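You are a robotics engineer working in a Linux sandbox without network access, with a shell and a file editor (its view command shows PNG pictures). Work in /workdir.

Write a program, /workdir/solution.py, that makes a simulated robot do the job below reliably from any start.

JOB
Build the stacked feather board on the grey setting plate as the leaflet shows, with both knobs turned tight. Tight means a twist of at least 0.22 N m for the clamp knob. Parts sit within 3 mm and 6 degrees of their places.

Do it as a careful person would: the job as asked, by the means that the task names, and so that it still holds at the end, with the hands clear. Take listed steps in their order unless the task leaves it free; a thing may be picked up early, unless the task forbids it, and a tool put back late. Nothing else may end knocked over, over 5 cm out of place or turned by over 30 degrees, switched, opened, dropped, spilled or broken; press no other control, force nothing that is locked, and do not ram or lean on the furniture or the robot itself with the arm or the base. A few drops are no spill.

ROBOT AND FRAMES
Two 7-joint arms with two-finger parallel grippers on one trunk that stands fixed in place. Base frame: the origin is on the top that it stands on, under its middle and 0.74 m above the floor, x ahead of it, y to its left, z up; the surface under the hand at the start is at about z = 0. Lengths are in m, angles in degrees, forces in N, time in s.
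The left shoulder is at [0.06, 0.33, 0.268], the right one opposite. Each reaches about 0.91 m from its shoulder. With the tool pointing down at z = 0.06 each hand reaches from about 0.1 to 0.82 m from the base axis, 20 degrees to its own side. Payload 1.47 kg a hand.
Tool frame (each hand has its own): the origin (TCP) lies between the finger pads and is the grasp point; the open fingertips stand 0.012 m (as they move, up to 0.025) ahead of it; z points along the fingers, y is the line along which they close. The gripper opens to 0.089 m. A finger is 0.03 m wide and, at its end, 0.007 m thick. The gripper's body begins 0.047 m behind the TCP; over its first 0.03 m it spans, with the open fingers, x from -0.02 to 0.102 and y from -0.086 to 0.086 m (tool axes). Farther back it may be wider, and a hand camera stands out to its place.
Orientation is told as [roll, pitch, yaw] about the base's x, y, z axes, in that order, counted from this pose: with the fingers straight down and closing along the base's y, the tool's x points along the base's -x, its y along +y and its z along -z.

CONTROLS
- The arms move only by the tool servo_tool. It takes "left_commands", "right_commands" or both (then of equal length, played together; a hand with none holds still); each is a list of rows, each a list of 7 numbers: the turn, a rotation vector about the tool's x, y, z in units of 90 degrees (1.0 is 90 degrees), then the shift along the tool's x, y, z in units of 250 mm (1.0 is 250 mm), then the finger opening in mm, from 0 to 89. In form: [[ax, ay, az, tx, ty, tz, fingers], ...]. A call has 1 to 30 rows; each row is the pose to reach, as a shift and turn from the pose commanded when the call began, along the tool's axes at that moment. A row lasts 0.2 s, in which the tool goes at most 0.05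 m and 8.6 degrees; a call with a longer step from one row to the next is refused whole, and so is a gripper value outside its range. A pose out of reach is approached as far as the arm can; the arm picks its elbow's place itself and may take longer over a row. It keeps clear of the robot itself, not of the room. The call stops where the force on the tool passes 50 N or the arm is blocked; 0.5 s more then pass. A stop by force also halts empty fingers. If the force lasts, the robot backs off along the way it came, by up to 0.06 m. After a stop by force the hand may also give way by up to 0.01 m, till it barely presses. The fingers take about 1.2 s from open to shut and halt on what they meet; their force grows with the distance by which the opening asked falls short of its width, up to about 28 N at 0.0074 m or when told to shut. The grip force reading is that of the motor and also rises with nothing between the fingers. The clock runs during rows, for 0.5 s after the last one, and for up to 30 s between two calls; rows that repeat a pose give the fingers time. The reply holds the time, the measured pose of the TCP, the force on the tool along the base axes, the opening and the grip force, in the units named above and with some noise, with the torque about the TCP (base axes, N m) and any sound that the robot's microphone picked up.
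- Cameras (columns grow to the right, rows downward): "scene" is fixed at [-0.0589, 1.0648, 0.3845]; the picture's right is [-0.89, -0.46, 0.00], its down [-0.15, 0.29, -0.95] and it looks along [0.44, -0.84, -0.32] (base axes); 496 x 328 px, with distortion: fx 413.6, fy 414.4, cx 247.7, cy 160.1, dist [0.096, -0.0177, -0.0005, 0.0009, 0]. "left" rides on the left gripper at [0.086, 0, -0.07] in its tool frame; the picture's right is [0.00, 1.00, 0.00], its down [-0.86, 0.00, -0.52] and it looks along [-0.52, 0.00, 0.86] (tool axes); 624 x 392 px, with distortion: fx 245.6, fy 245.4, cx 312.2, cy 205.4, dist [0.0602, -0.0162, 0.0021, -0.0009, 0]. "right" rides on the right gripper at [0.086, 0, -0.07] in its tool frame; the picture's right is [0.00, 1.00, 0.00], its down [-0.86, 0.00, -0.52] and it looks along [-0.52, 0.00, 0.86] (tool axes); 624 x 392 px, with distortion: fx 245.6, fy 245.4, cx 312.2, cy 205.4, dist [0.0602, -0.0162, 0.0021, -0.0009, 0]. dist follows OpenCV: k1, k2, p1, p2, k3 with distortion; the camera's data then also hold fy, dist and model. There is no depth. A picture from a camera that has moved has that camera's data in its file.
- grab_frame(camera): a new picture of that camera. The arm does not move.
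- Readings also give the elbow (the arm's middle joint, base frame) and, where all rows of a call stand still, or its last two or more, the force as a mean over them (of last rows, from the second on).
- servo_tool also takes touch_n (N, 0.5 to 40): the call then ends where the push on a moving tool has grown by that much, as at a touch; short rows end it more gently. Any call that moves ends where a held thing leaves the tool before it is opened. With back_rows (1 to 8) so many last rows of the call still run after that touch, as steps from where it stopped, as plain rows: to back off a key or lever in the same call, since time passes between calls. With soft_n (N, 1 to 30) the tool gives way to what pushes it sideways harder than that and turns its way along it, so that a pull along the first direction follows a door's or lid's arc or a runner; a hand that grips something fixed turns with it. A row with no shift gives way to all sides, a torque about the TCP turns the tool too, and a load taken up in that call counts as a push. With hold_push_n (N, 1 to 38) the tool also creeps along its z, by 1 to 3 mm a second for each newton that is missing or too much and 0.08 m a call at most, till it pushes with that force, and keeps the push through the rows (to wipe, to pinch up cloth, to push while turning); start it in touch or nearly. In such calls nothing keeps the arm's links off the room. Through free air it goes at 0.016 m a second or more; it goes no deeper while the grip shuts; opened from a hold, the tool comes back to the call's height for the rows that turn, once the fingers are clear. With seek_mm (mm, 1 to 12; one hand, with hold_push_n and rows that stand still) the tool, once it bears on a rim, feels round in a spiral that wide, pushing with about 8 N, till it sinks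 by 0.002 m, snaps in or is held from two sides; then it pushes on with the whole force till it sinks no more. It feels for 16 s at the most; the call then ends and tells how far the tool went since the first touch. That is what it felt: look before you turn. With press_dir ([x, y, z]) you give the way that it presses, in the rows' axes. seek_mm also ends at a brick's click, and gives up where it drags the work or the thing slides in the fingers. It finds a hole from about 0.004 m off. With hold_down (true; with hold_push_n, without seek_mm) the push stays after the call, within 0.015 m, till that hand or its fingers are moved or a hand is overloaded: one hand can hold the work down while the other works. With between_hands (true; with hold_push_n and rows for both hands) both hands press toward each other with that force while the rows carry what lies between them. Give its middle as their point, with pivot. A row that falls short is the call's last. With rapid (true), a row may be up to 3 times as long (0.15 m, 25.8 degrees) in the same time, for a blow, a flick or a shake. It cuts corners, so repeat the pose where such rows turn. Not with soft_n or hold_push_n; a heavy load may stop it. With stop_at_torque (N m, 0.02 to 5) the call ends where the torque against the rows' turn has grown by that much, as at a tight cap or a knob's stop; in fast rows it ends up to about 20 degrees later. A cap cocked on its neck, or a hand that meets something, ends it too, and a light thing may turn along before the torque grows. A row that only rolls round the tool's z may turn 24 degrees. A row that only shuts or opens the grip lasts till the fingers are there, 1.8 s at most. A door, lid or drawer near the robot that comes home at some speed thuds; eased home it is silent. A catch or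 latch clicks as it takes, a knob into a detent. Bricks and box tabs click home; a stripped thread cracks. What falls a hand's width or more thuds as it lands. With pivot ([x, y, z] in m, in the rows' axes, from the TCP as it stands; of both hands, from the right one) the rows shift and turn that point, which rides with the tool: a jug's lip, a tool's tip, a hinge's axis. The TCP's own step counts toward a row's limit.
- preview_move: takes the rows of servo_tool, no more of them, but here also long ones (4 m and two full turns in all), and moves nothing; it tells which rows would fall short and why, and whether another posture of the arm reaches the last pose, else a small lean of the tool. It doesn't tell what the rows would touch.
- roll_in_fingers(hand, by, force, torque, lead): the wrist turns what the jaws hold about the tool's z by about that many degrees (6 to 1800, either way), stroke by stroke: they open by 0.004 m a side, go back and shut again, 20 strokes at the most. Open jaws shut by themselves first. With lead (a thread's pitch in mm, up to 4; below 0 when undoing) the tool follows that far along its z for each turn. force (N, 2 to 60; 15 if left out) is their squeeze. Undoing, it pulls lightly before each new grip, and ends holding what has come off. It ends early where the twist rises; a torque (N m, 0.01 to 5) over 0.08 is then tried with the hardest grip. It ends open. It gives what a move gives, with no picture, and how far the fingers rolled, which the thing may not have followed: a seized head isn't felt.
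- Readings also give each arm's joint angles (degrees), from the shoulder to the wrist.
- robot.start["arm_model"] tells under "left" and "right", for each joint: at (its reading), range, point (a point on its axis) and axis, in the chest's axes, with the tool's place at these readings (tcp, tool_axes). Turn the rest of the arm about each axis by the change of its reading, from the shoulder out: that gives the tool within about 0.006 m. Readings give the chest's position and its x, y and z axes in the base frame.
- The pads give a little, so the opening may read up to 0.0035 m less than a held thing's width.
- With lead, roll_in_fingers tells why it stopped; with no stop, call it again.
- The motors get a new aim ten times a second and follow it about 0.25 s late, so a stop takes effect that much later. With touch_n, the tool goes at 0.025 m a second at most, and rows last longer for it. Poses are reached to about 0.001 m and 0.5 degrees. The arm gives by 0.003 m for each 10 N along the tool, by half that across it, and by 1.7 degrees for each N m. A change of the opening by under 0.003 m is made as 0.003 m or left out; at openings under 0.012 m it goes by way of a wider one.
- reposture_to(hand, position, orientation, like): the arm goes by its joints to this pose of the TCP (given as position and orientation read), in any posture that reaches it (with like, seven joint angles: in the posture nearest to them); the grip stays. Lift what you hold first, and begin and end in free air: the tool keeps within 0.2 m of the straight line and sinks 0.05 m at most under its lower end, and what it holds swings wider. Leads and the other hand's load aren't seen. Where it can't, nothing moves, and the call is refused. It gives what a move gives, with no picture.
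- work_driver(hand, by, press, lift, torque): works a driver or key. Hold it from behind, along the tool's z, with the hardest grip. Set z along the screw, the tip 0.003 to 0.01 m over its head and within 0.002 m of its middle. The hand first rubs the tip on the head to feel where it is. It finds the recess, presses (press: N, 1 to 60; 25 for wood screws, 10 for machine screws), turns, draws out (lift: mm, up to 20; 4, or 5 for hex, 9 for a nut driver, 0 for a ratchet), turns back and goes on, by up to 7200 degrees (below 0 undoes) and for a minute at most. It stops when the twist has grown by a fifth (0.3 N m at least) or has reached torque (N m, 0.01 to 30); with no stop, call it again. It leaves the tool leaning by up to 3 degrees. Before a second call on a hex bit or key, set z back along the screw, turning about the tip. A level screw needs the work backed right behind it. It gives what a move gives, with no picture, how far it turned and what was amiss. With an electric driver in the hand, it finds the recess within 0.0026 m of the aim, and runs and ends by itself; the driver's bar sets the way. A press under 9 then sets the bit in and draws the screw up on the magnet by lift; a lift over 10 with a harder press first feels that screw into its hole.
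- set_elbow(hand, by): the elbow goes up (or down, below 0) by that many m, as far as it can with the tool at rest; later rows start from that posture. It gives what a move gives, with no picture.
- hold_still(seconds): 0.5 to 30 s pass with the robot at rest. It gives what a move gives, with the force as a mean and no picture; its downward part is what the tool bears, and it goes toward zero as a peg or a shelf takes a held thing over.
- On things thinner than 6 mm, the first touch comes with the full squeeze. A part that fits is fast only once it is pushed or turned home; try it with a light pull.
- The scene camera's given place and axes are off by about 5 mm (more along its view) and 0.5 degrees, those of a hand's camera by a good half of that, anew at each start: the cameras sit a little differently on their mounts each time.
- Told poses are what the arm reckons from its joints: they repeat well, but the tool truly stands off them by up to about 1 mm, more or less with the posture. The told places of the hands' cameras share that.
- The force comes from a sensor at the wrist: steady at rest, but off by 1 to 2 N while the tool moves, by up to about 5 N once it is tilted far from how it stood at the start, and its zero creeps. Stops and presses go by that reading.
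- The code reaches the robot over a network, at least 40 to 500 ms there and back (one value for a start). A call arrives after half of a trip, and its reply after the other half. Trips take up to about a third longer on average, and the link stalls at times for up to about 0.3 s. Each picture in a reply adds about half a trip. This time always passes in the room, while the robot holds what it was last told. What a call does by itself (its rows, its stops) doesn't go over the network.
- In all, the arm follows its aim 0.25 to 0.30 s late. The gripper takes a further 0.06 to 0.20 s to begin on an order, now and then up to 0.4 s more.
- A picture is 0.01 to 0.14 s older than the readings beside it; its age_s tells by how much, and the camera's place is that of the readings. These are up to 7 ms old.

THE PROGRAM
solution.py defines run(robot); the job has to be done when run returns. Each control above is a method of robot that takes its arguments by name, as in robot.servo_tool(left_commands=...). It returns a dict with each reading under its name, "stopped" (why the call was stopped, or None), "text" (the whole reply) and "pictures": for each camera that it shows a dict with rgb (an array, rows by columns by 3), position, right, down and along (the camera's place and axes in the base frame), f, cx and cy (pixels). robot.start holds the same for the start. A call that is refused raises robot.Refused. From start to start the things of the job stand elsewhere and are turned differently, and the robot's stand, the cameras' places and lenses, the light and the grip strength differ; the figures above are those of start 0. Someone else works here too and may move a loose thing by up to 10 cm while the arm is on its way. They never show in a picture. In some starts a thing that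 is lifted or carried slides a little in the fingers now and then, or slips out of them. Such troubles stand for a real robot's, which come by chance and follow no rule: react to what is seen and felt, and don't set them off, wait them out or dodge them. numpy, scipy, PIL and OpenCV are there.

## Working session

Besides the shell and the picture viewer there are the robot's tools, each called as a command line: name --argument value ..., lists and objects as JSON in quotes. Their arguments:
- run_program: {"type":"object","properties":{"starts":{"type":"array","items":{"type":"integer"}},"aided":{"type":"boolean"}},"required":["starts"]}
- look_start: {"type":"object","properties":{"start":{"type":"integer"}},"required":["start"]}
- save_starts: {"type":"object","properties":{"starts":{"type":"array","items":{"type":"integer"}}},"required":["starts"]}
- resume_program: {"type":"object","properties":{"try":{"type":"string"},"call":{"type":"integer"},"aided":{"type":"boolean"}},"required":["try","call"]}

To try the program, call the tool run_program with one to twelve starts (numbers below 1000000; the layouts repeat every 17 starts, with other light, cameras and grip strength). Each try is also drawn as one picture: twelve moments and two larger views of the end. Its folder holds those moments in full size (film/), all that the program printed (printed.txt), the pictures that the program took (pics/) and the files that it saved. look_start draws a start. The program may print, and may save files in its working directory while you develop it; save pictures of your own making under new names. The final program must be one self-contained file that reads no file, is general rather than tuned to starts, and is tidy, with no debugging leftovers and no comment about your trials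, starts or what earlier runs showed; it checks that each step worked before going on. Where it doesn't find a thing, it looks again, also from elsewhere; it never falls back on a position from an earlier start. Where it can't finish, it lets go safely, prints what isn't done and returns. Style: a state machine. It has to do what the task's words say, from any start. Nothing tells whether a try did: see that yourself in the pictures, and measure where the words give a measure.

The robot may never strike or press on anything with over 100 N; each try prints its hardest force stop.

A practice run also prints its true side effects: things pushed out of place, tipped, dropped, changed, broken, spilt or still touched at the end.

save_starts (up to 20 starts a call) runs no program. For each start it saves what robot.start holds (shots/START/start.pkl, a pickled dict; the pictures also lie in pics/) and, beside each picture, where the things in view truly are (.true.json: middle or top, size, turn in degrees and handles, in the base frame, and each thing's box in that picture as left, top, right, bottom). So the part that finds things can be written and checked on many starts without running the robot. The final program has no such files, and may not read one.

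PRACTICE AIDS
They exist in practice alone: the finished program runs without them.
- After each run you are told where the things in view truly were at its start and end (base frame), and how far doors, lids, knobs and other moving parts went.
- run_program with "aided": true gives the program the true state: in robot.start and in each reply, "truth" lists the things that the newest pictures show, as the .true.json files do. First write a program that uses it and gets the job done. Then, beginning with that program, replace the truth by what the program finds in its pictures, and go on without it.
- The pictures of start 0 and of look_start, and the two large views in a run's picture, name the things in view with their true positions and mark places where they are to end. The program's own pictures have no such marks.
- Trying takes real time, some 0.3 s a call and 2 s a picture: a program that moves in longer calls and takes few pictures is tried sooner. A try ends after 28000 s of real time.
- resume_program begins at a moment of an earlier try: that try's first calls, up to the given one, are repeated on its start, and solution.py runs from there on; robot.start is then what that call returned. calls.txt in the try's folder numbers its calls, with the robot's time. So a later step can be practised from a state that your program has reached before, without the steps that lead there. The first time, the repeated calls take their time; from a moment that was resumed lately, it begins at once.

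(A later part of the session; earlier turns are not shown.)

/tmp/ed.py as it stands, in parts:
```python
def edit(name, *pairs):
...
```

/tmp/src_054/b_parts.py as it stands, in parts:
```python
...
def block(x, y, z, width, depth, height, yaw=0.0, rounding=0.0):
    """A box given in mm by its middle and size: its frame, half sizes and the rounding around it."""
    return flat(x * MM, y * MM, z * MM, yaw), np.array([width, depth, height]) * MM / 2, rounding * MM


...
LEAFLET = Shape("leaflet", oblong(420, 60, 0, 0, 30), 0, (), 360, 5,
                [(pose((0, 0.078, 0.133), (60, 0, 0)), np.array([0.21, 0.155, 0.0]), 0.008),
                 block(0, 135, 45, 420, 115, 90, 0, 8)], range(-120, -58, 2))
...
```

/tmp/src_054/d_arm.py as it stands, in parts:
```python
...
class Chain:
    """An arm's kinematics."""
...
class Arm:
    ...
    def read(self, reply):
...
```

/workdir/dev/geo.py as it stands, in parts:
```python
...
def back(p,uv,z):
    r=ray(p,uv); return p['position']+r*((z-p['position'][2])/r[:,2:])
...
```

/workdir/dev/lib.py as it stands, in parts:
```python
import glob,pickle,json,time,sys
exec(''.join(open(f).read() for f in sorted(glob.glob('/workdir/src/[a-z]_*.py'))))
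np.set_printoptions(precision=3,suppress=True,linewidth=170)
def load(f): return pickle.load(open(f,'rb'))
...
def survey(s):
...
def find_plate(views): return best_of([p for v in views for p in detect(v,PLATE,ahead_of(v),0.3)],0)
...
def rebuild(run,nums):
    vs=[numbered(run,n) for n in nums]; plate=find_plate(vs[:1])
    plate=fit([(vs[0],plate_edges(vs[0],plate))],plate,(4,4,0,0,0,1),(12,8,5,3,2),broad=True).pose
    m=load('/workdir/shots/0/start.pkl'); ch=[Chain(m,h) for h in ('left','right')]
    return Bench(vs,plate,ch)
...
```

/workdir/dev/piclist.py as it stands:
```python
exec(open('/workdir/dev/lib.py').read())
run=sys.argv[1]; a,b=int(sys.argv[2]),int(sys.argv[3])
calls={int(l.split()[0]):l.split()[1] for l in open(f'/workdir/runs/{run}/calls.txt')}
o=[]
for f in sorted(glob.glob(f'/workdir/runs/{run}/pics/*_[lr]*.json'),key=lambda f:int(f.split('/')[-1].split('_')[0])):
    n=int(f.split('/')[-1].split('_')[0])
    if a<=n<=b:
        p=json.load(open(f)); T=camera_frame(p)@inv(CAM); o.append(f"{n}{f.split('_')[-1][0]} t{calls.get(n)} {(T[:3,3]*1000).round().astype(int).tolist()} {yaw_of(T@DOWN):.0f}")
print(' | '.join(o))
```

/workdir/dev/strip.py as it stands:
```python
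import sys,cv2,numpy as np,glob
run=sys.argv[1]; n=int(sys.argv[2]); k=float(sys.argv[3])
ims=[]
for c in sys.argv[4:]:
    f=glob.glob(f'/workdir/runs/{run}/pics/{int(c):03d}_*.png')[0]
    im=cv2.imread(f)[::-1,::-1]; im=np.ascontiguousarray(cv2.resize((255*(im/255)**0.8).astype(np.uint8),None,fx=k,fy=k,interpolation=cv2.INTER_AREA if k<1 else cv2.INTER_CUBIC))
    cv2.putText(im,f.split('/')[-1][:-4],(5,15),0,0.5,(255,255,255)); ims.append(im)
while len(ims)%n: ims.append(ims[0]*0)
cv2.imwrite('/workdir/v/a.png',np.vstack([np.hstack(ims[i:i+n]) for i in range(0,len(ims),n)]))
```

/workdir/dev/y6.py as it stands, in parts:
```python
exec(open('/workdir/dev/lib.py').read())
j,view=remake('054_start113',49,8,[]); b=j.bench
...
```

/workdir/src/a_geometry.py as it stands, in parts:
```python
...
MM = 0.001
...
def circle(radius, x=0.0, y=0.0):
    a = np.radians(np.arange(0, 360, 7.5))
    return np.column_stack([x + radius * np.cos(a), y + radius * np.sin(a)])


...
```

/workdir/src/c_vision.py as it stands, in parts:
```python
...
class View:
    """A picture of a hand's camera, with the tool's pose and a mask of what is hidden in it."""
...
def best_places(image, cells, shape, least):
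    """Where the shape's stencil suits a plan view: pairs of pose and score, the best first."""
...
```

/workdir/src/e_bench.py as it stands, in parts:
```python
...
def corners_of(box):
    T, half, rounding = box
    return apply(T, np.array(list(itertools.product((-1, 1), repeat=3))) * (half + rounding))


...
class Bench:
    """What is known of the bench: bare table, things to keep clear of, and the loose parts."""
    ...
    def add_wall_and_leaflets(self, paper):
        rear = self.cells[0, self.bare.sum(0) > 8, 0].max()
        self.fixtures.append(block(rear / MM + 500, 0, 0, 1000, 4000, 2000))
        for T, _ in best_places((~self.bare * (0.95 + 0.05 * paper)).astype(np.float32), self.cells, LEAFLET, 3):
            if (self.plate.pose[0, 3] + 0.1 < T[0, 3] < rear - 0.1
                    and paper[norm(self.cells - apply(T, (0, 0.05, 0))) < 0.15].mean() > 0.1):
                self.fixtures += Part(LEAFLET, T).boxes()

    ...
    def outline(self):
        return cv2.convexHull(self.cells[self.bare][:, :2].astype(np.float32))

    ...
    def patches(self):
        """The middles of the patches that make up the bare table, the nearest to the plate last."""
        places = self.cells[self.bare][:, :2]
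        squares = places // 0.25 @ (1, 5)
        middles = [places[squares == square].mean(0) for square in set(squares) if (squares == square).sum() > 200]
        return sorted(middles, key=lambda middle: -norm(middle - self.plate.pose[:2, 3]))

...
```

View /workdir/v/a.png

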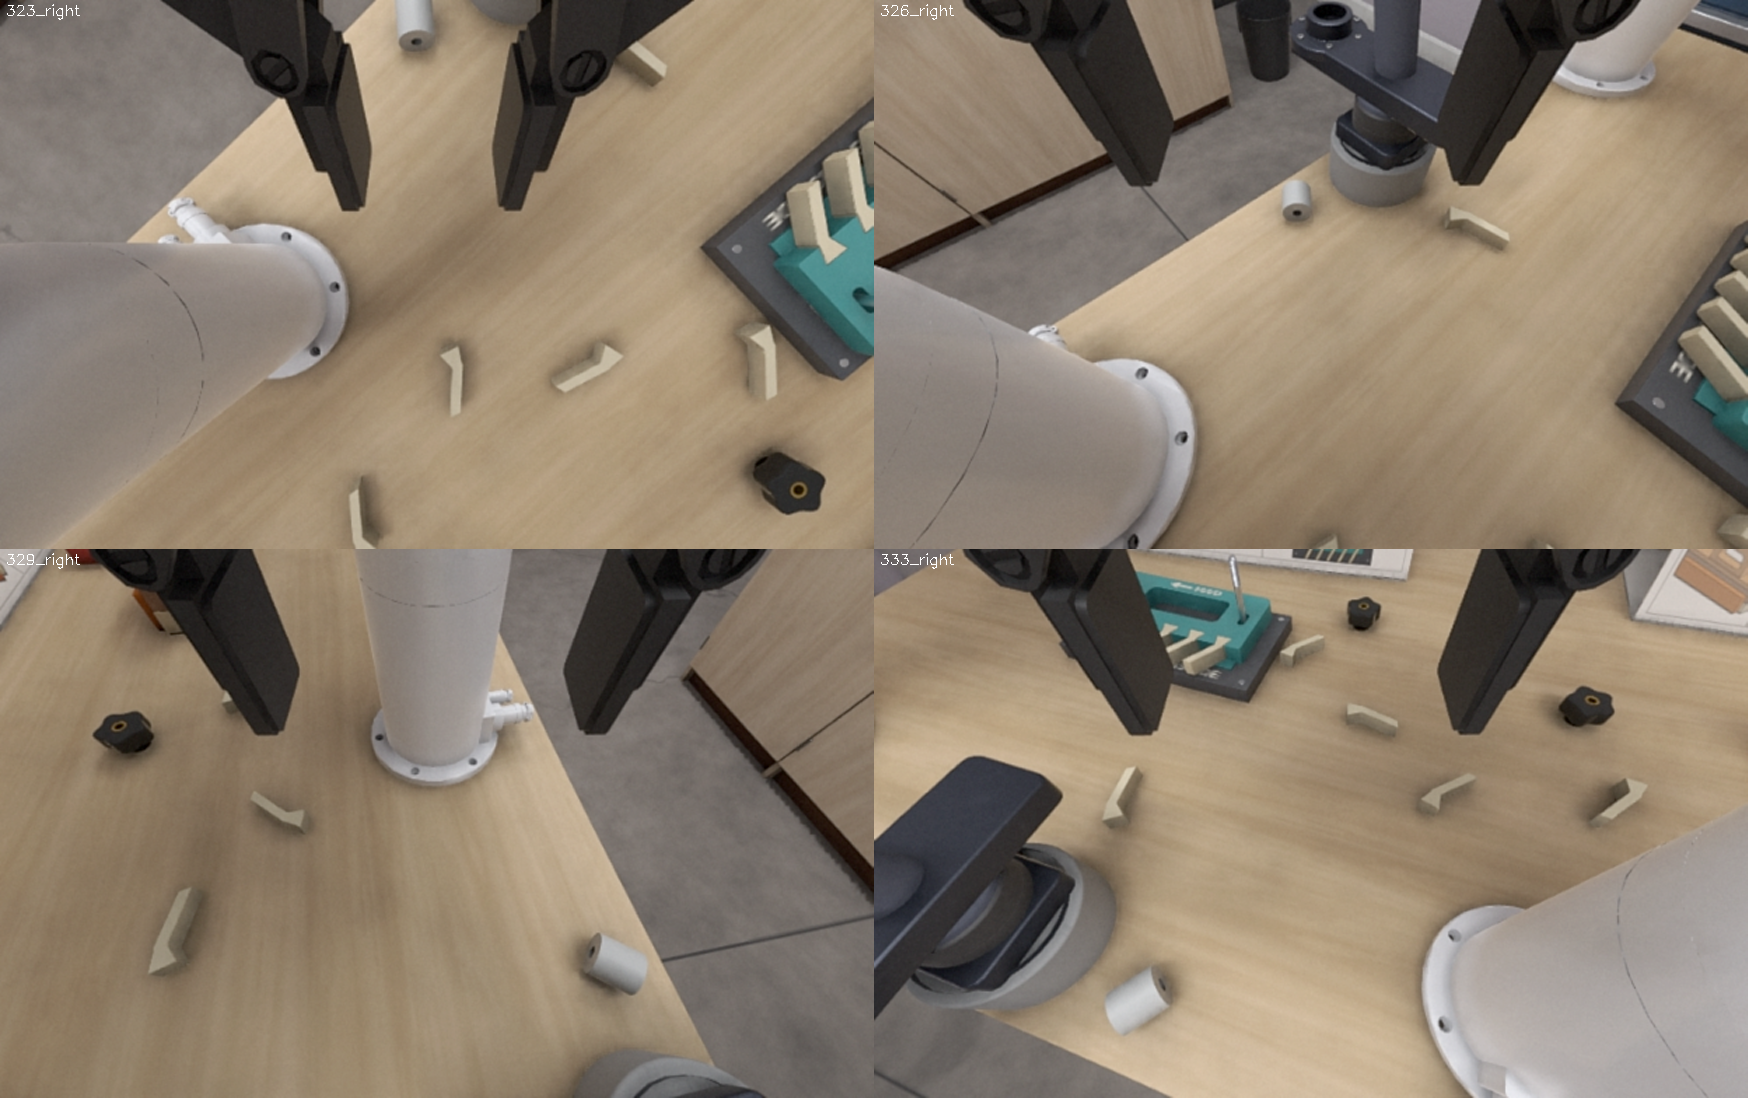

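```bash
cd /workdir; cat src/d_arm.py; sed -n 30,71p src/b_parts.py
```

```text
# ------------------------------------------------------------------ keeping clear
# Things in the room are rounded boxes (see block); what moves is rows of balls: x, y, z, radius.

class Solids:
    def __init__(self, boxes):
        frames = np.array([inv(T) for T, _, _ in boxes])
        self.turns, self.shifts = frames[:, :3, :3], frames[:, :3, 3:]
        self.halves = np.array([half for _, half, _ in boxes])[..., None]
        self.roundings = np.array([rounding for _, _, rounding in boxes])[:, None]

    def gaps(self, balls):
        outside = np.maximum(np.abs(self.turns @ balls[:, :3].T + self.shifts) - self.halves, 0)
        return (np.sqrt((outside ** 2).sum(1)) - self.roundings).min(0) - balls[:, 3]

    def gap(self, balls):
        return self.gaps(balls).min()

    def meet(self, start, rays, lengths):
        """Which rays meet a box before they end."""
        start, rays = self.turns @ start[:, None] + self.shifts, self.turns @ rays.T + 1e-12
        walls = [(side * (self.halves + self.roundings[..., None]) - start) / rays for side in (1, -1)]
        return (np.maximum(np.minimum(*walls).max(1), 0) < np.minimum(np.maximum(*walls).min(1), lengths)).any(0)


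def carried(T, balls):
    return np.column_stack([apply(T, balls[:, :3]), balls[:, 3]])


@functools.lru_cache(None)
def hand_balls(opening):
    """The hand in the tool's frame at an opening in mm."""
    half, tip = opening / 2, tip_reach(opening) / MM
    balls = [(0, 0, -140, 42), (94, 0, -86, 20), (72, 0, -98, 14), (50, 0, -108, 14), (-45, 0, -105, 20)]
    for side in (1, -1):
        balls += [(x, side * (half + 3.5), tip - z, 3.5) for x in (-11.5, -6, 0, 6, 11.5) for z in (3.5, 9)]
        balls += [(x, side * (half + 6.5), tip - z, 6.5) for x in (-8.5, 0, 8.5) for z in (18.5, 28, 38)]
        balls += [(0, side * (half + 18), tip - 52, 18), (0, side * (36 + half * 0.7), -52, 19),
                  (0, side * 24, -77, 32), (0, side * 22, -110, 38)]
    return np.array(balls) * MM


# ------------------------------------------------------------------ the arms

TRUNK = block(0, 0, 135, 0, 0, 270, 0, 38)


class Fault(Exception):
    """Something did not go as planned; the state machine decides what follows."""


class OutOfReach(Fault):
    """An arm cannot get where a plan wants it."""


class Chain:
    """An arm's kinematics."""

    MARGIN = np.array([10, 8, 10, 3, 10, 8, 7])

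    def __init__(self, start, hand):
        model, chest = start["arm_model"][hand], np.array(start["chest position"])
        self.rest, self.limits = np.array(model["at"]), np.array(model["range"])
        self.points = np.array(model["point"]) + chest
        self.axes = np.array(model["axis"]) / norm(model["axis"])[:, None]
        self.tool = pose(model["tcp"] + chest,
                         Rotation.from_matrix(np.transpose(model["tool_axes"])).as_rotvec(degrees=True))
        self.base, self.wrist_sense = self.points[0, :2], np.sign(self.axes[6] @ self.tool[:3, 2])

    def forward(self, joints):
        """The tool's frame, and a point on each joint's axis and its direction."""
        T, points, axes = np.eye(4), [], []
        for point, axis, angle in zip(self.points, self.axes, joints - self.rest):
            points.append(T[:3, :3] @ point + T[:3, 3])
            axes.append(T[:3, :3] @ axis)
            step = pose(turn=axis * angle)
            step[:3, 3] = point - step[:3, :3] @ point
            T = T @ step
        return T @ self.tool, np.array(points), np.array(axes)

    def follow(self, joints, goal, swing=None):
        """The nearest joint angles that reach the goal; swing tilts the elbow's axis by so many degrees."""
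        for _ in range(30):
            T, points, axes = self.forward(joints)
            error = np.r_[goal[:3, 3] - T[:3, 3], 0.3 * np.radians(turn_of(goal @ inv(T)))]
            slope = np.vstack([np.cross(axes, T[:3, 3] - points).T, 0.3 * axes.T])
            if swing is not None:
                error = np.r_[error, 0.2 * (np.sin(np.radians(swing)) - axes[3, 2])]
                slope = np.vstack([slope, 0.2 * np.cross(axes, axes[3])[:, 2] * (np.arange(7) < 3)])
            if norm(error) < 3e-4:
                return joints
            step = np.degrees(slope.T @ np.linalg.solve(slope @ slope.T + 2e-4 * np.eye(len(error)), error))
            joints = joints + step * min(1, 20 / np.abs(step).max())
        return None

    def posture(self, goal, swing):
        """Joint angles for the goal with the elbow up, or None."""
        wrist = apply(goal, (0, 0, -0.2))[:2] - self.base
        far = norm(wrist)
        if not 0.13 < far < 0.73:
            return None
        joints = np.array([np.degrees(np.arctan2(wrist[1], wrist[0])) * self.axes[0, 2],
                           130 * (far - 0.35), 0, 205 - 190 * far, 0, 45, 0])
        T, _, axes = self.forward(joints)
        joints[6] = np.degrees(np.arctan2(np.cross(T[:3, 0], goal[:3, 0]) @ axes[6], T[:3, 0] @ goal[:3, 0]))
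        joints = self.follow(joints, goal, swing)
        if joints is not None:
            joints[::2] = wrap(joints[::2])
        return joints if self.allows(joints) else None

    def allows(self, joints):
        return joints is not None and np.all((joints > self.limits[:, 0] + self.MARGIN)
                                             & (joints < self.limits[:, 1] - self.MARGIN))

    def balls(self, joints):
        """The tool's frame, and the links from the shoulder to the wrist as balls."""
        T, points, axes = self.forward(joints)
        forearm = axes[4] * (axes[4] @ (points[4] - points[3]))
        middles = [*np.linspace(points[1], points[2], 5), points[3],
                   *np.linspace(points[4] - forearm, points[4], 5), apply(T, (0, 0, -0.21))]
        return T, np.column_stack([middles, [0.07] * 6 + [0.055] * 6])

    def column(self, margin=0):
        """The arm's foot, with its flange."""
        x, y = self.base / MM
        return [block(x, y, 135, 0, 0, 270, 0, 52 + margin), block(x, y, 4, 0, 0, 0, 0, 30)] + [
            block(x, y, 4, 110, 44, 0, yaw, 5) for yaw in (0, 45, 90, 135)]


class Arm:
    """One arm: its latest readings, the pose it was told to take, and its ways of moving."""

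    def __init__(self, robot, hand):
        self.robot, self.hand = robot, hand
        self.chain = Chain(robot.start, hand)
        self.read(robot.start)
        self.aim, self.opening = self.pose, 89.0
        self.told_mount = inv(self.pose) @ camera_frame(robot.start["pictures"][hand])
        self.mount = self.told_mount.copy()

    def read(self, reply):
        def value(name):
            return np.array(reply[f"{self.hand}_{name}"], float)

        turn = Rotation.from_euler("xyz", value("orientation"), degrees=True).as_rotvec(degrees=True)
        self.pose = pose(value("position"), turn) @ DOWN
        self.joints, self.gap, self.moment = value("joint angles"), value("opening") / MM, value("moment")
        self.force = value("mean force" if f"{self.hand}_mean force" in reply else "ft_force")
        self.stopped, self.text = reply["stopped"], reply.get("text", "")

    def view_of(self, picture):
        tool = camera_frame(picture) @ inv(self.told_mount)
        tool[:3, 3] = self.pose[:3, 3]
        return View(picture, tool, self.mount, self.gap)

    def look(self):
        return self.view_of(self.robot.grab_frame(camera=self.hand)["pictures"][self.hand])

    def rows(self, poses):
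        steps = [inv(self.aim) @ T for T in poses]
        return {self.hand + "_commands": [np.r_[turn_of(step) / 90, step[:3, 3] / 0.25, self.opening].tolist()
                                          for step in steps]}

    def servo(self, poses, **options):
        self.read(self.robot.servo_tool(**self.rows(poses), **options))
        off = inv(poses[-1]) @ self.pose
        short = "out of reach" in self.text and (norm(off[:3, 3]) > 0.003 or norm(turn_of(off)) > 3)
        self.aim = self.pose if self.stopped or short or "hold_push_n" in options else poses[-1]
        if short and not self.stopped:
            print(self.text[self.text.find("out of reach"):][:200].replace("\n", " "))  #dbg
            raise OutOfReach(f"the {self.hand} hand fell short")

    def line(self, goal, step):
        change = inv(self.aim) @ goal
        shift, turn = change[:3, 3], turn_of(change)
        count = int(np.ceil(max(norm(shift) / step, norm(turn) / 7, 1)))
        return [self.aim @ pose(shift * k / count, turn * k / count) for k in range(1, count + 1)]

    def glide(self, goal, step=0.02):
        """Goes straight to the goal through free air."""
        poses = self.line(goal, step)
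        for first in range(0, len(poses), 30):
            self.servo(poses[first:first + 30])
            if self.stopped:
                raise Fault(f"the {self.hand} hand was stopped ({self.stopped})")

    def rise(self, height):
        """Goes straight up; where the arm cannot, it steps toward the middle of its reach and goes on."""
        for _ in range(8):
            with contextlib.suppress(OutOfReach):
                return self.glide(raised(self.aim, max(height - self.aim[2, 3], 0)))
            out = self.aim[:2, 3] - self.chain.base
            self.glide(flat(*out / norm(out) * np.copysign(0.008, 0.4 - norm(out))) @ self.aim)
        raise OutOfReach(f"the {self.hand} hand cannot get up")

    def feel(self, goal, force, step=0.004):
        """Goes straight toward the goal till it meets something; says whether it did."""
        way = [self.aim] + self.line(goal, 0.0002)
        self.servo(self.line(goal, max(step, norm(goal[:3, 3] - self.aim[:3, 3]) / 29)), touch_n=force)
        if self.stopped and "row's line" in self.stopped:
            self.aim = min(way, key=lambda T: norm(T[:3, 3] - self.pose[:3, 3]))
        return bool(self.stopped)

    def miss(self, goal, point):
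        """How far a point of the tool's frame lies from where the goal would have it."""
        return apply(self.pose, point) - apply(goal, point)

    def settle(self, goal, point, tolerance):
        """Comes down to the goal from a little above, again and again, till the point is where it should be.

        Says whether the tool met something."""
        for attempt in range(8):
            aim = goal if attempt == 0 else pose(-0.5 * self.miss(goal, point)) @ self.aim
            self.servo([raised(aim, height * MM) for height in (5, 5, 3.3, 1.6, 0)], touch_n=6)
            if self.stopped or norm(self.miss(goal, point)[:2]) < tolerance:
                break
        return bool(self.stopped)

    def twist(self, axis, angle, step, lead, **options):
        """Turns clockwise about an upright axis, sinking by `lead` for each turn."""
        self.servo([flat(*axis, -lead * a / 360, -a) @ flat(*-axis) @ self.aim
                    for a in np.linspace(0, angle, int(np.ceil(angle / step)) + 1)[1:]], **options)

    def roll(self, angle):
        """Rolls the empty hand about its own axis."""
        self.servo([self.aim @ pose(turn=(0, 0, a)) for a in np.linspace(0, angle, int(abs(angle) / 20) + 2)[1:]])

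    def can_glide(self, goal):
        return "fall short" not in self.robot.preview_move(**self.rows(self.line(goal, 0.03)))["text"]

    def can_reach(self, goal):
        text = self.robot.preview_move(**self.rows([goal]))["text"]  #dbg
        print("   preview", text[:260]) if "no clear posture" in text else 0  #dbg
        return "no clear posture" not in self.robot.preview_move(**self.rows([goal]))["text"]

    def set_fingers(self, opening):
        self.opening = float(opening)
        self.servo([self.aim] * 2)

    def reposture(self, joints, goal):
        angles = Rotation.from_matrix((goal @ DOWN)[:3, :3]).as_euler("xyz", degrees=True)
        self.read(self.robot.reposture_to(hand=self.hand, position=goal[:3, 3].tolist(),
                                          orientation=angles.tolist(), like=joints.tolist()))
        self.aim = self.pose if self.stopped else goal
        if self.stopped:
            raise Fault(f"the {self.hand} arm was stopped ({self.stopped})")
              [oblong(191.2, 20.3, 0, 0, 15)] + [circle(3.1, x, y) for x in (-105, 105) for y in (-59, 59)], 360, 4,
              [block(0, 0, 9, 230, 140, 18)], range(-178, 0, 4))
LEAFLET = Shape("leaflet", oblong(420, 60, 0, 0, 30), 0, (), 360, 5,
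                [(pose((0, 0.078, 0.133), (60, 0, 0)), np.array([0.21, 0.155, 0.0]), 0.008),
                 block(0, 135, 45, 420, 115, 90, 0, 8)], range(-120, -58, 2))
BAR = Shape("mitre bar", oblong(189.7, 18.7), 9, (), 180, 2,
            [block(0, 0, 4.5, 190, 19, 9)] + [block(x, 0, 45, 0, 0, 82, 0, 4) for x in STUD_X])
BODY = Shape("body", np.vstack([oblong(190, 97, 10, 0, -0.5)[:12], oblong(190, 97, 3, 0, -0.5)[12:18],
                                [(x + dx, y) for x in POCKET_X
                                 for dx, y in ((-5.1, -49), (-8.8, -35.6), (8.8, -35.6), (5.1, -49))],
                                oblong(190, 97, 3, 0, -0.5)[18:]]), 19,
             [oblong(104, 42, 8, 0, 5)] + [oblong(9, 21, 4.49, x) for x in STUD_X], 360, 2.5,
             [block(0, 37, 9.5, 190, 22, 19), block(0, -32.5, 9.5, 190, 33, 19),
              block(-73.5, -0.5, 9.5, 43, 97, 19), block(73.5, -0.5, 9.5, 43, 97, 19)])
FEATHER = Shape("feather", [(8, 13), (-8, 13), (-4.5, 0), (-4.5, -2), (-24.1, -36), (-15.1, -36),
                            (4.5, -2), (4.5, 0)], 16, (), 360, 1.2,
                [block(0, 6, 8, 14, 14, 16), block(-9.8, -19, 8, 8, 42, 16, -30)])
SPACER = Shape("spacer", circle(14), 28, [circle(4.35)], 0, 1.2, [block(0, 0, 14, 0, 0, 0, 0, 17)])
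_LOBES = np.radians(np.arange(0, 360, 4))
KNOB = Shape("knob", (19.5 + 2.4 * np.cos(5 * _LOBES))[:, None]
             * np.column_stack([np.cos(_LOBES), np.sin(_LOBES)]), 25, [circle(6.2)], 72, 1.2,
             [block(0, 0, 14, 16, 16, 0, 0, 13)])
KNOB_RING = rim(KNOB.holes[0], 25, 0.6)
KNOB_ON_ITS_HEAD = np.vstack([rim(KNOB.outline, 13, 0.96), rim(KNOB.holes[0], 25, 0.96, True)])
NEEDED = {BAR: 1, BODY: 2, FEATHER: 10, SPACER: 2, KNOB: 2}


# ------------------------------------------------------------------ the hand

def tip_reach(opening):
    """How far the fingertips stand ahead of the TCP at an opening in mm."""
    return np.sqrt(0.055 ** 2 - (opening * MM / 2 - 0.009) ** 2) - 0.030


def finger_boxes(opening):
    """Corners of boxes around the fingers and their links in the tool's frame."""
    half, tip = opening * MM / 2, tip_reach(opening)
    return [np.array(list(itertools.product((-0.0165, 0.0165), (side * (half + inner), side * (half + outer)),
                                            (tip - low, tip - high))))
            for side in (1, -1)
            for inner, outer, low, high in ((-0.001, 0.008, -0.001, 0.04), (0.0, 0.015, 0.011, 0.04),
                                            (-0.002, 0.024, 0.036, 0.06), (0.0, 0.05, 0.055, 0.085))]
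```

```bash
cd /workdir; cat > /tmp/e1.py <<'E'
exec(open('/workdir/dev/ed.py').read())
edit('d_arm.py','''        """The arm's foot, with its flange."""
        x, y = self.base / MM
        return [block(x, y, 135, 0, 0, 270, 0, 52 + margin), block(x, y, 4, 0, 0, 0, 0, 30)] + [
            block(x, y, 4, 110, 44, 0, yaw, 5) for yaw in (0, 45, 90, 135)]
''','''        """The arm's foot, with its flange and the plugs at its back."""
        x, y = self.base / MM
        return [block(x, y, 135, 0, 0, 270, 0, 52 + margin), block(x, y, 4, 0, 0, 0, 0, 30),
                *[block(x, y, 4, 110, 44, 0, yaw, 5) for yaw in (0, 45, 90, 135)],
                block(x - 75, y, 30, 60, 40, 40, 0, 5)]
''')
E
python /tmp/e1.py; cat > dev/y7.py <<'E'
import sys,glob,pickle
src=sys.argv[1]
code=open('/workdir/dev/lib.py').read().replace('/workdir/src/',src+'/')
exec(code)
m=load('/workdir/shots/0/start.pkl'); ch=[Chain(m,h) for h in ('left','right')]
out={}
fs=[f for f in sorted(glob.glob('/workdir/runs/*/survey.pkl')) if int(f.split('/')[-2][:3])>=37][::2][:26]
for f in fs:
    L=load(f); vs=[View(w,w['tool'],w['mount'],88.8) for w in L]
    plate=find_plate(vs[:1])
    if plate is None: print('noplate',f); continue
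    t=time.time(); b=Bench(vs,plate,ch)
    out[f]=([(T[:3,3],h) for T,h,r in b.fixtures],[(p.shape.name,p.pose) for p in b.loose],time.time()-t,b.outline[:,0,0].min(),len(b.patches()))
pickle.dump(out,open('/tmp/y7_'+src.split('/')[-1]+'.pkl','wb'))
E
(OMP_NUM_THREADS=1 python dev/y7.py /tmp/src_054 &  OMP_NUM_THREADS=1 python dev/y7.py /workdir/src; wait); cat > dev/y8.py <<'E'
import pickle,numpy as np
A=pickle.load(open('/tmp/y7_src_054.pkl','rb')); B=pickle.load(open('/tmp/y7_src.pkl','rb'))
for f in A:
    a,b=A[f],B[f]
    df=max(np.abs(x[0]-y[0]).max() for x,y in zip(a[0],b[0]))
    dl=max(min(np.abs(x[1][:2,3]-y[1][:2,3]).max() for y in b[1] if y[0]==x[0]) for x in a[1])
    print(f.split('/')[-2],len(a[0]),len(b[0]),'%.3f'%df,len(a[1]),len(b[1]),'%.4f'%dl,'%.1f %.1f'%(a[2],b[2]),'%.3f'%b[3],a[4],b[4])
E
python dev/y8.py
```

```text
037_start47 9 9 0.000 17 17 0.0000 12.4 12.8 -0.105 16 21
037_start51 9 10 0.303 17 17 0.0000 11.8 11.9 -0.060 17 22
037_start53 10 10 0.000 17 17 0.0000 11.1 11.9 -0.055 17 21
037_start55 9 10 0.322 17 17 0.0000 11.4 11.9 -0.055 17 21
037_start57 9 9 0.000 17 17 0.0000 11.9 13.6 -0.105 16 21
037_start59 10 10 0.000 17 17 0.0000 11.5 12.0 -0.055 17 21
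040_start61 13 13 0.002 16 16 0.0000 12.2 12.5 -0.060 14 18
040_start73 10 10 0.000 17 17 0.0000 12.0 13.1 -0.055 17 22
040_start75 9 10 0.335 17 17 0.0000 12.2 13.8 -0.055 17 21
040_start77 10 10 0.000 17 17 0.0000 11.6 12.9 -0.055 14 18
040_start79 11 10 0.906 17 17 0.0000 12.0 13.0 -0.055 15 20
040_start81 9 13 0.342 17 17 0.0000 12.4 12.9 -0.105 16 21
051_start16 10 10 0.000 17 17 0.0000 12.2 12.4 -0.055 17 21
052_start16 10 10 0.000 17 17 0.0000 12.2 12.7 -0.055 17 21
053_start261 9 9 0.000 17 17 0.0000 12.2 13.3 -0.105 16 21
```

```bash
cd /workdir; cat > dev/y9.py <<'E'
import sys,glob,pickle
src=sys.argv[1]
code=open('/workdir/dev/lib.py').read().replace('/workdir/src/',src+'/')
exec(code)
m=load('/workdir/shots/0/start.pkl'); ch=[Chain(m,h) for h in ('left','right')]
ims=[]
for r in sys.argv[2:]:
    L=load(f'/workdir/runs/{r}/survey.pkl'); vs=[View(w,w['tool'],w['mount'],88.8) for w in L]
    b=Bench(vs,find_plate(vs[:1]),ch); k=380
    im=np.full((int(1.05*k),int(1.7*k),3),255,np.uint8)
    px=lambda P: np.stack([(0.8-P[...,1])*k,(0.85-P[...,0])*k],-1).round().astype(np.int32)
    for q in px(b.cells[b.bare]): cv2.circle(im,tuple(map(int,q)),1,(190,220,235),-1)
    for boxes,col in ((b.fixtures+b.feet,(0,0,255)),([x for p in b.loose for x in p.boxes()],(0,120,0))):
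        for box in boxes: cv2.polylines(im,[cv2.convexHull(px(corners_of(box)))],True,col,1)
    cv2.polylines(im,[px(b.outline[:,0])],True,(255,0,0),1); ims.append(im)
cv2.imwrite('/tmp/y9_'+src.split('/')[-1]+'.png',np.hstack(ims))
E
R="037_start51 040_start79 040_start81"; (OMP_NUM_THREADS=1 python dev/y9.py /tmp/src_054 $R &  OMP_NUM_THREADS=1 python dev/y9.py /workdir/src $R; wait); python -c "
import cv2,numpy as np
cv2.imwrite('/workdir/v/a.png',np.vstack([cv2.imread('/tmp/y9_src_054.png'),cv2.imread('/tmp/y9_src.png')]))"
```

```text
(no output)
```

View /workdir/v/a.png

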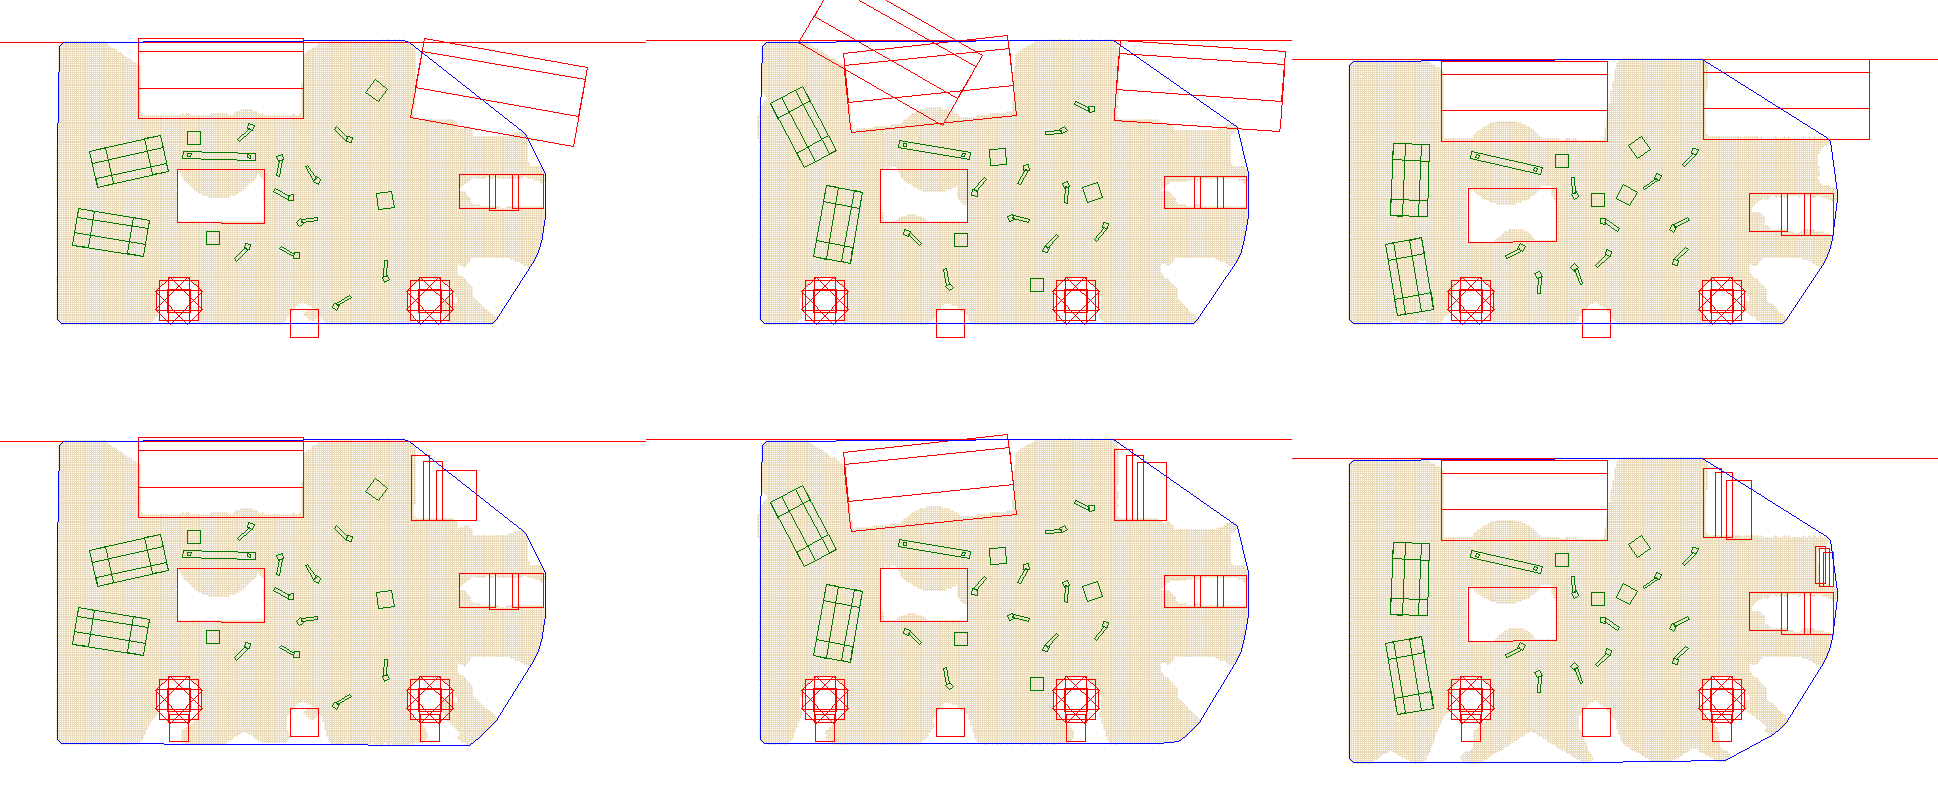

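```bash
cd /workdir; cat > /tmp/e1.py <<'E'
exec(open('/workdir/dev/ed.py').read())
edit('e_bench.py','''        for T, _ in best_places((~self.bare * (0.95 + 0.05 * paper)).astype(np.float32), self.cells, LEAFLET, 3):
''','''        covered = ~self.bare & (self.cells[..., 0] > -0.001)
        for T, _ in best_places((covered * (0.95 + 0.05 * paper)).astype(np.float32), self.cells, LEAFLET, 3):
''')
E
python /tmp/e1.py; sed -i 's/\[::2\]\[:26\]/[::2][:26]/' dev/y7.py; OMP_NUM_THREADS=1 python dev/y7.py /workdir/src; python dev/y8.py
```

```text
037_start47 9 9 0.000 17 17 0.0000 12.4 13.2 -0.105 16 21
037_start51 9 9 0.000 17 17 0.0000 11.8 12.7 -0.060 17 22
037_start53 10 10 0.000 17 17 0.0000 11.1 12.8 -0.055 17 21
037_start55 9 9 0.000 17 17 0.0000 11.4 12.3 -0.055 17 21
037_start57 9 9 0.000 17 17 0.0000 11.9 13.6 -0.105 16 21
037_start59 10 10 0.000 17 17 0.0000 11.5 12.4 -0.055 17 21
040_start61 13 13 0.002 16 16 0.0000 12.2 12.7 -0.060 14 18
040_start73 10 10 0.000 17 17 0.0000 12.0 12.6 -0.055 17 22
040_start75 9 9 0.000 17 17 0.0000 12.2 13.4 -0.055 17 21
040_start77 10 10 0.000 17 17 0.0000 11.6 13.0 -0.055 14 18
040_start79 11 11 0.000 17 17 0.0000 12.0 13.0 -0.055 15 20
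040_start81 9 12 0.000 17 17 0.0000 12.4 12.9 -0.105 16 21
051_start16 10 10 0.000 17 17 0.0000 12.2 12.2 -0.055 17 21
052_start16 10 10 0.000 17 17 0.0000 12.2 12.3 -0.055 17 21
053_start261 9 9 0.000 17 17 0.0000 12.2 13.5 -0.105 16 21
```

```bash
cd /workdir; for s in 107 109 110 111 112 115 116 117 118; do echo "== $s"; cut -c1-110 runs/054_start$s/printed.txt; done; python dev/piclist.py 054_start116 480 900
```

```text
== 107
line_up: the feather has slid in the fingers
line_up: the feather has slid in the fingers
carry: the left arm was stopped (stopped (left hand): the held thing left the tool; the commanded pose is now 
take: the left hand was stopped (stopped in row 8 (left hand): the held thing left the tool; the commanded pos
take: the feather has been moved
approach: the left arm has no clear route
line_up: the feather has slid in the fingers
The feather board is built.
== 109
take: the feather has been moved
The feather board is built.
== 110
take: the feather has been moved
The feather board is built.
== 111
take: the body has been moved
take: the feather is out of reach this way
take: the feather is out of reach this way
The feather board is built.
== 112
take: the left hand was stopped (stopped in row 4 (left hand): the held thing left the tool; the commanded pos
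line_up: the feather has slid in the fingers
take: the feather is out of reach this way
The feather board is built.
== 115
approach: the right arm has no clear route
approach: the right arm could not bring the feather to its place
The feather board is built.
== 116
line_up: the knob does not go in
line_up: the knob does not go in
The feather board is built.
== 117
take: the feather has been moved
The feather board is built.
== 118
approach: the left arm has no clear route
carry: the feather is not between the fingers
take: the left hand was stopped (stopped in row 6 (left hand): the held thing left the tool; the commanded pos
take: the left hand was stopped (stopped in row 7 (left hand): the held thing left the tool; the commanded pos
take: the feather has been moved
lower: the feather has slid in the fingers
line_up: the feather has slid in the fingers
lower: the feather has slid in the fingers
take: the left hand was stopped (stopped in row 7 (left hand): the held thing left the tool; the commanded pos
line_up: the body has slid in the fingers
carry: the left arm was stopped (stopped (left hand): the held thing left the tool; the commanded pose is now 
take: the body is not between the fingers
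take: the body is not between the fingers
take: the body is not between the fingers
The feather board is built.
484l t810.7 [281, 275, 122] 150 | 490l t824.5 [281, 275, 123] 150 | 496l t834.3 [281, 276, 122] 150 | 504l t845.2 [281, 275, 123] 150 | 514l t863.7 [282, 274, 170] 149 | 526l t878.6 [388, 270, 170] 90 | 530l t884.2 [170, -148, 170] -121 | 534l t891.9 [169, -150, 57] -121 | 546l t908.9 [290, 63, 130] 60 | 550l t914.5 [289, 56, 170] -120 | 554l t924.3 [288, 56, 57] -121 | 560l t933.1 [280, 241, 123] 150 | 565l t940.7 [280, 241, 123] 150 | 572l t951.1 [279, 240, 170] 150 | 576l t957.3 [81, 191, 170] 89 | 580l t964.2 [81, 192, 61] 88 | 592l t984.4 [486, 280, 130] -105 | 597l t987.7 [467, 236, 170] -122 | 601l t994.5 [468, 236, 56] -122 | 607l t1006.1 [281, 209, 122] 151 | 615l t1016.2 [280, 208, 170] 150 | 624l t1030.0 [388, 270, 170] 90 | 635l t1047.3 [389, 270, 170] 90 | 644l t1062.4 [388, 270, 170] 90 | 648l t1069.5 [494, 348, 170] -42 | 652l t1082.1 [494, 348, 62] -42 | 658l t1103.2 [352, 348, 143] -54 | 663l t1118.0 [352, 350, 142] -54 | 667l t1130.5 [352, 349, 142] -54 | 671l t1142.9 [352, 349, 142] -54 | 682l t1180.1 [353, 349, 142] -54 | 692l t1199.8 [352, 346, 122] -162 | 694l t1202.6 [352, 346, 122] -54 | 754l t1288.7 [350, 347, 191] 162 | 758l t1296.7 [437, -195, 170] -132 | 762l t1301.7 [436, -195, 62] -132 | 768l t1310.1 [352, 192, 144] -90 | 772l t1315.1 [353, 195, 142] -90 | 778l t1323.4 [352, 195, 143] -90 | 783l t1333.4 [352, 194, 143] -90 | 789l t1341.5 [353, 195, 143] -90 | 801l t1359.3 [449, -181, 129] -132 | 805l t1366.5 [436, -195, 170] -98 | 809l t1371.4 [436, -195, 62] -97 | 815l t1379.9 [352, 193, 143] -90 | 819l t1384.8 [353, 194, 142] -90 | 825l t1395.3 [353, 193, 143] -90 | 830l t1403.9 [353, 194, 142] -90 | 835l t1416.6 [353, 194, 143]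 -90 | 846l t1450.0 [438, -176, 130] -97 | 850l t1462.5 [437, -196, 170] -168 | 854l t1474.9 [437, -196, 63] -168 | 860l t1495.2 [352, 193, 143] -90 | 867l t1518.6 [352, 195, 143] -90 | 872l t1530.2 [353, 195, 142] -90 | 878l t1538.4 [352, 195, 143] -90 | 890l tNone [352, 189, 124] 162 | 892l tNone [352, 189, 123] -90
```

```bash
cd /workdir; python dev/strip.py 054_start116 3 1.0 762 768 772 789 860 878 890 892 658; sed -n '765,800p;876,894p' runs/054_start116/calls.txt | cut -c1-200
```

```text
765 1307.0 s servo_tool
766 1308.0 s servo_tool
767 1308.2 s grab_frame
768 1310.1 s servo_tool
769 1312.0 s servo_tool
770 1313.0 s servo_tool
771 1313.2 s grab_frame
772 1315.1 s servo_tool
773 1316.9 s servo_tool
774 1318.8 s servo_tool
775 1319.7 s servo_tool
776 1319.9 s grab_frame
777 1321.8 s servo_tool
778 1323.4 s servo_tool
779 1324.6 s servo_tool
780 1327.4 s reposture_to
781 1329.4 s servo_tool
782 1331.8 s servo_tool
783 1333.4 s servo_tool
784 1335.6 s servo_tool
785 1336.7 s reposture_to
786 1338.5 s servo_tool
787 1338.7 s grab_frame
788 1341.3 s reposture_to
789 1341.5 s preview_move
790 1343.3 s servo_tool
791 1343.5 s grab_frame
792 1343.8 s preview_move
793 1344.8 s servo_tool
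794 1346.8 s servo_tool
795 1347.0 s grab_frame
796 1349.5 s servo_tool
797 1351.2 s servo_tool
798 1353.4 s servo_tool
799 1355.9 s reposture_to
800 1359.1 s servo_tool
876 1535.7 s servo_tool
877 1537.1 s servo_tool
878 1538.4 s servo_tool
879 1540.0 s servo_tool
880 1541.6 s servo_tool
881 1541.8 s grab_frame
882 1543.9 s reposture_to
883 1546.6 s reposture_to
```

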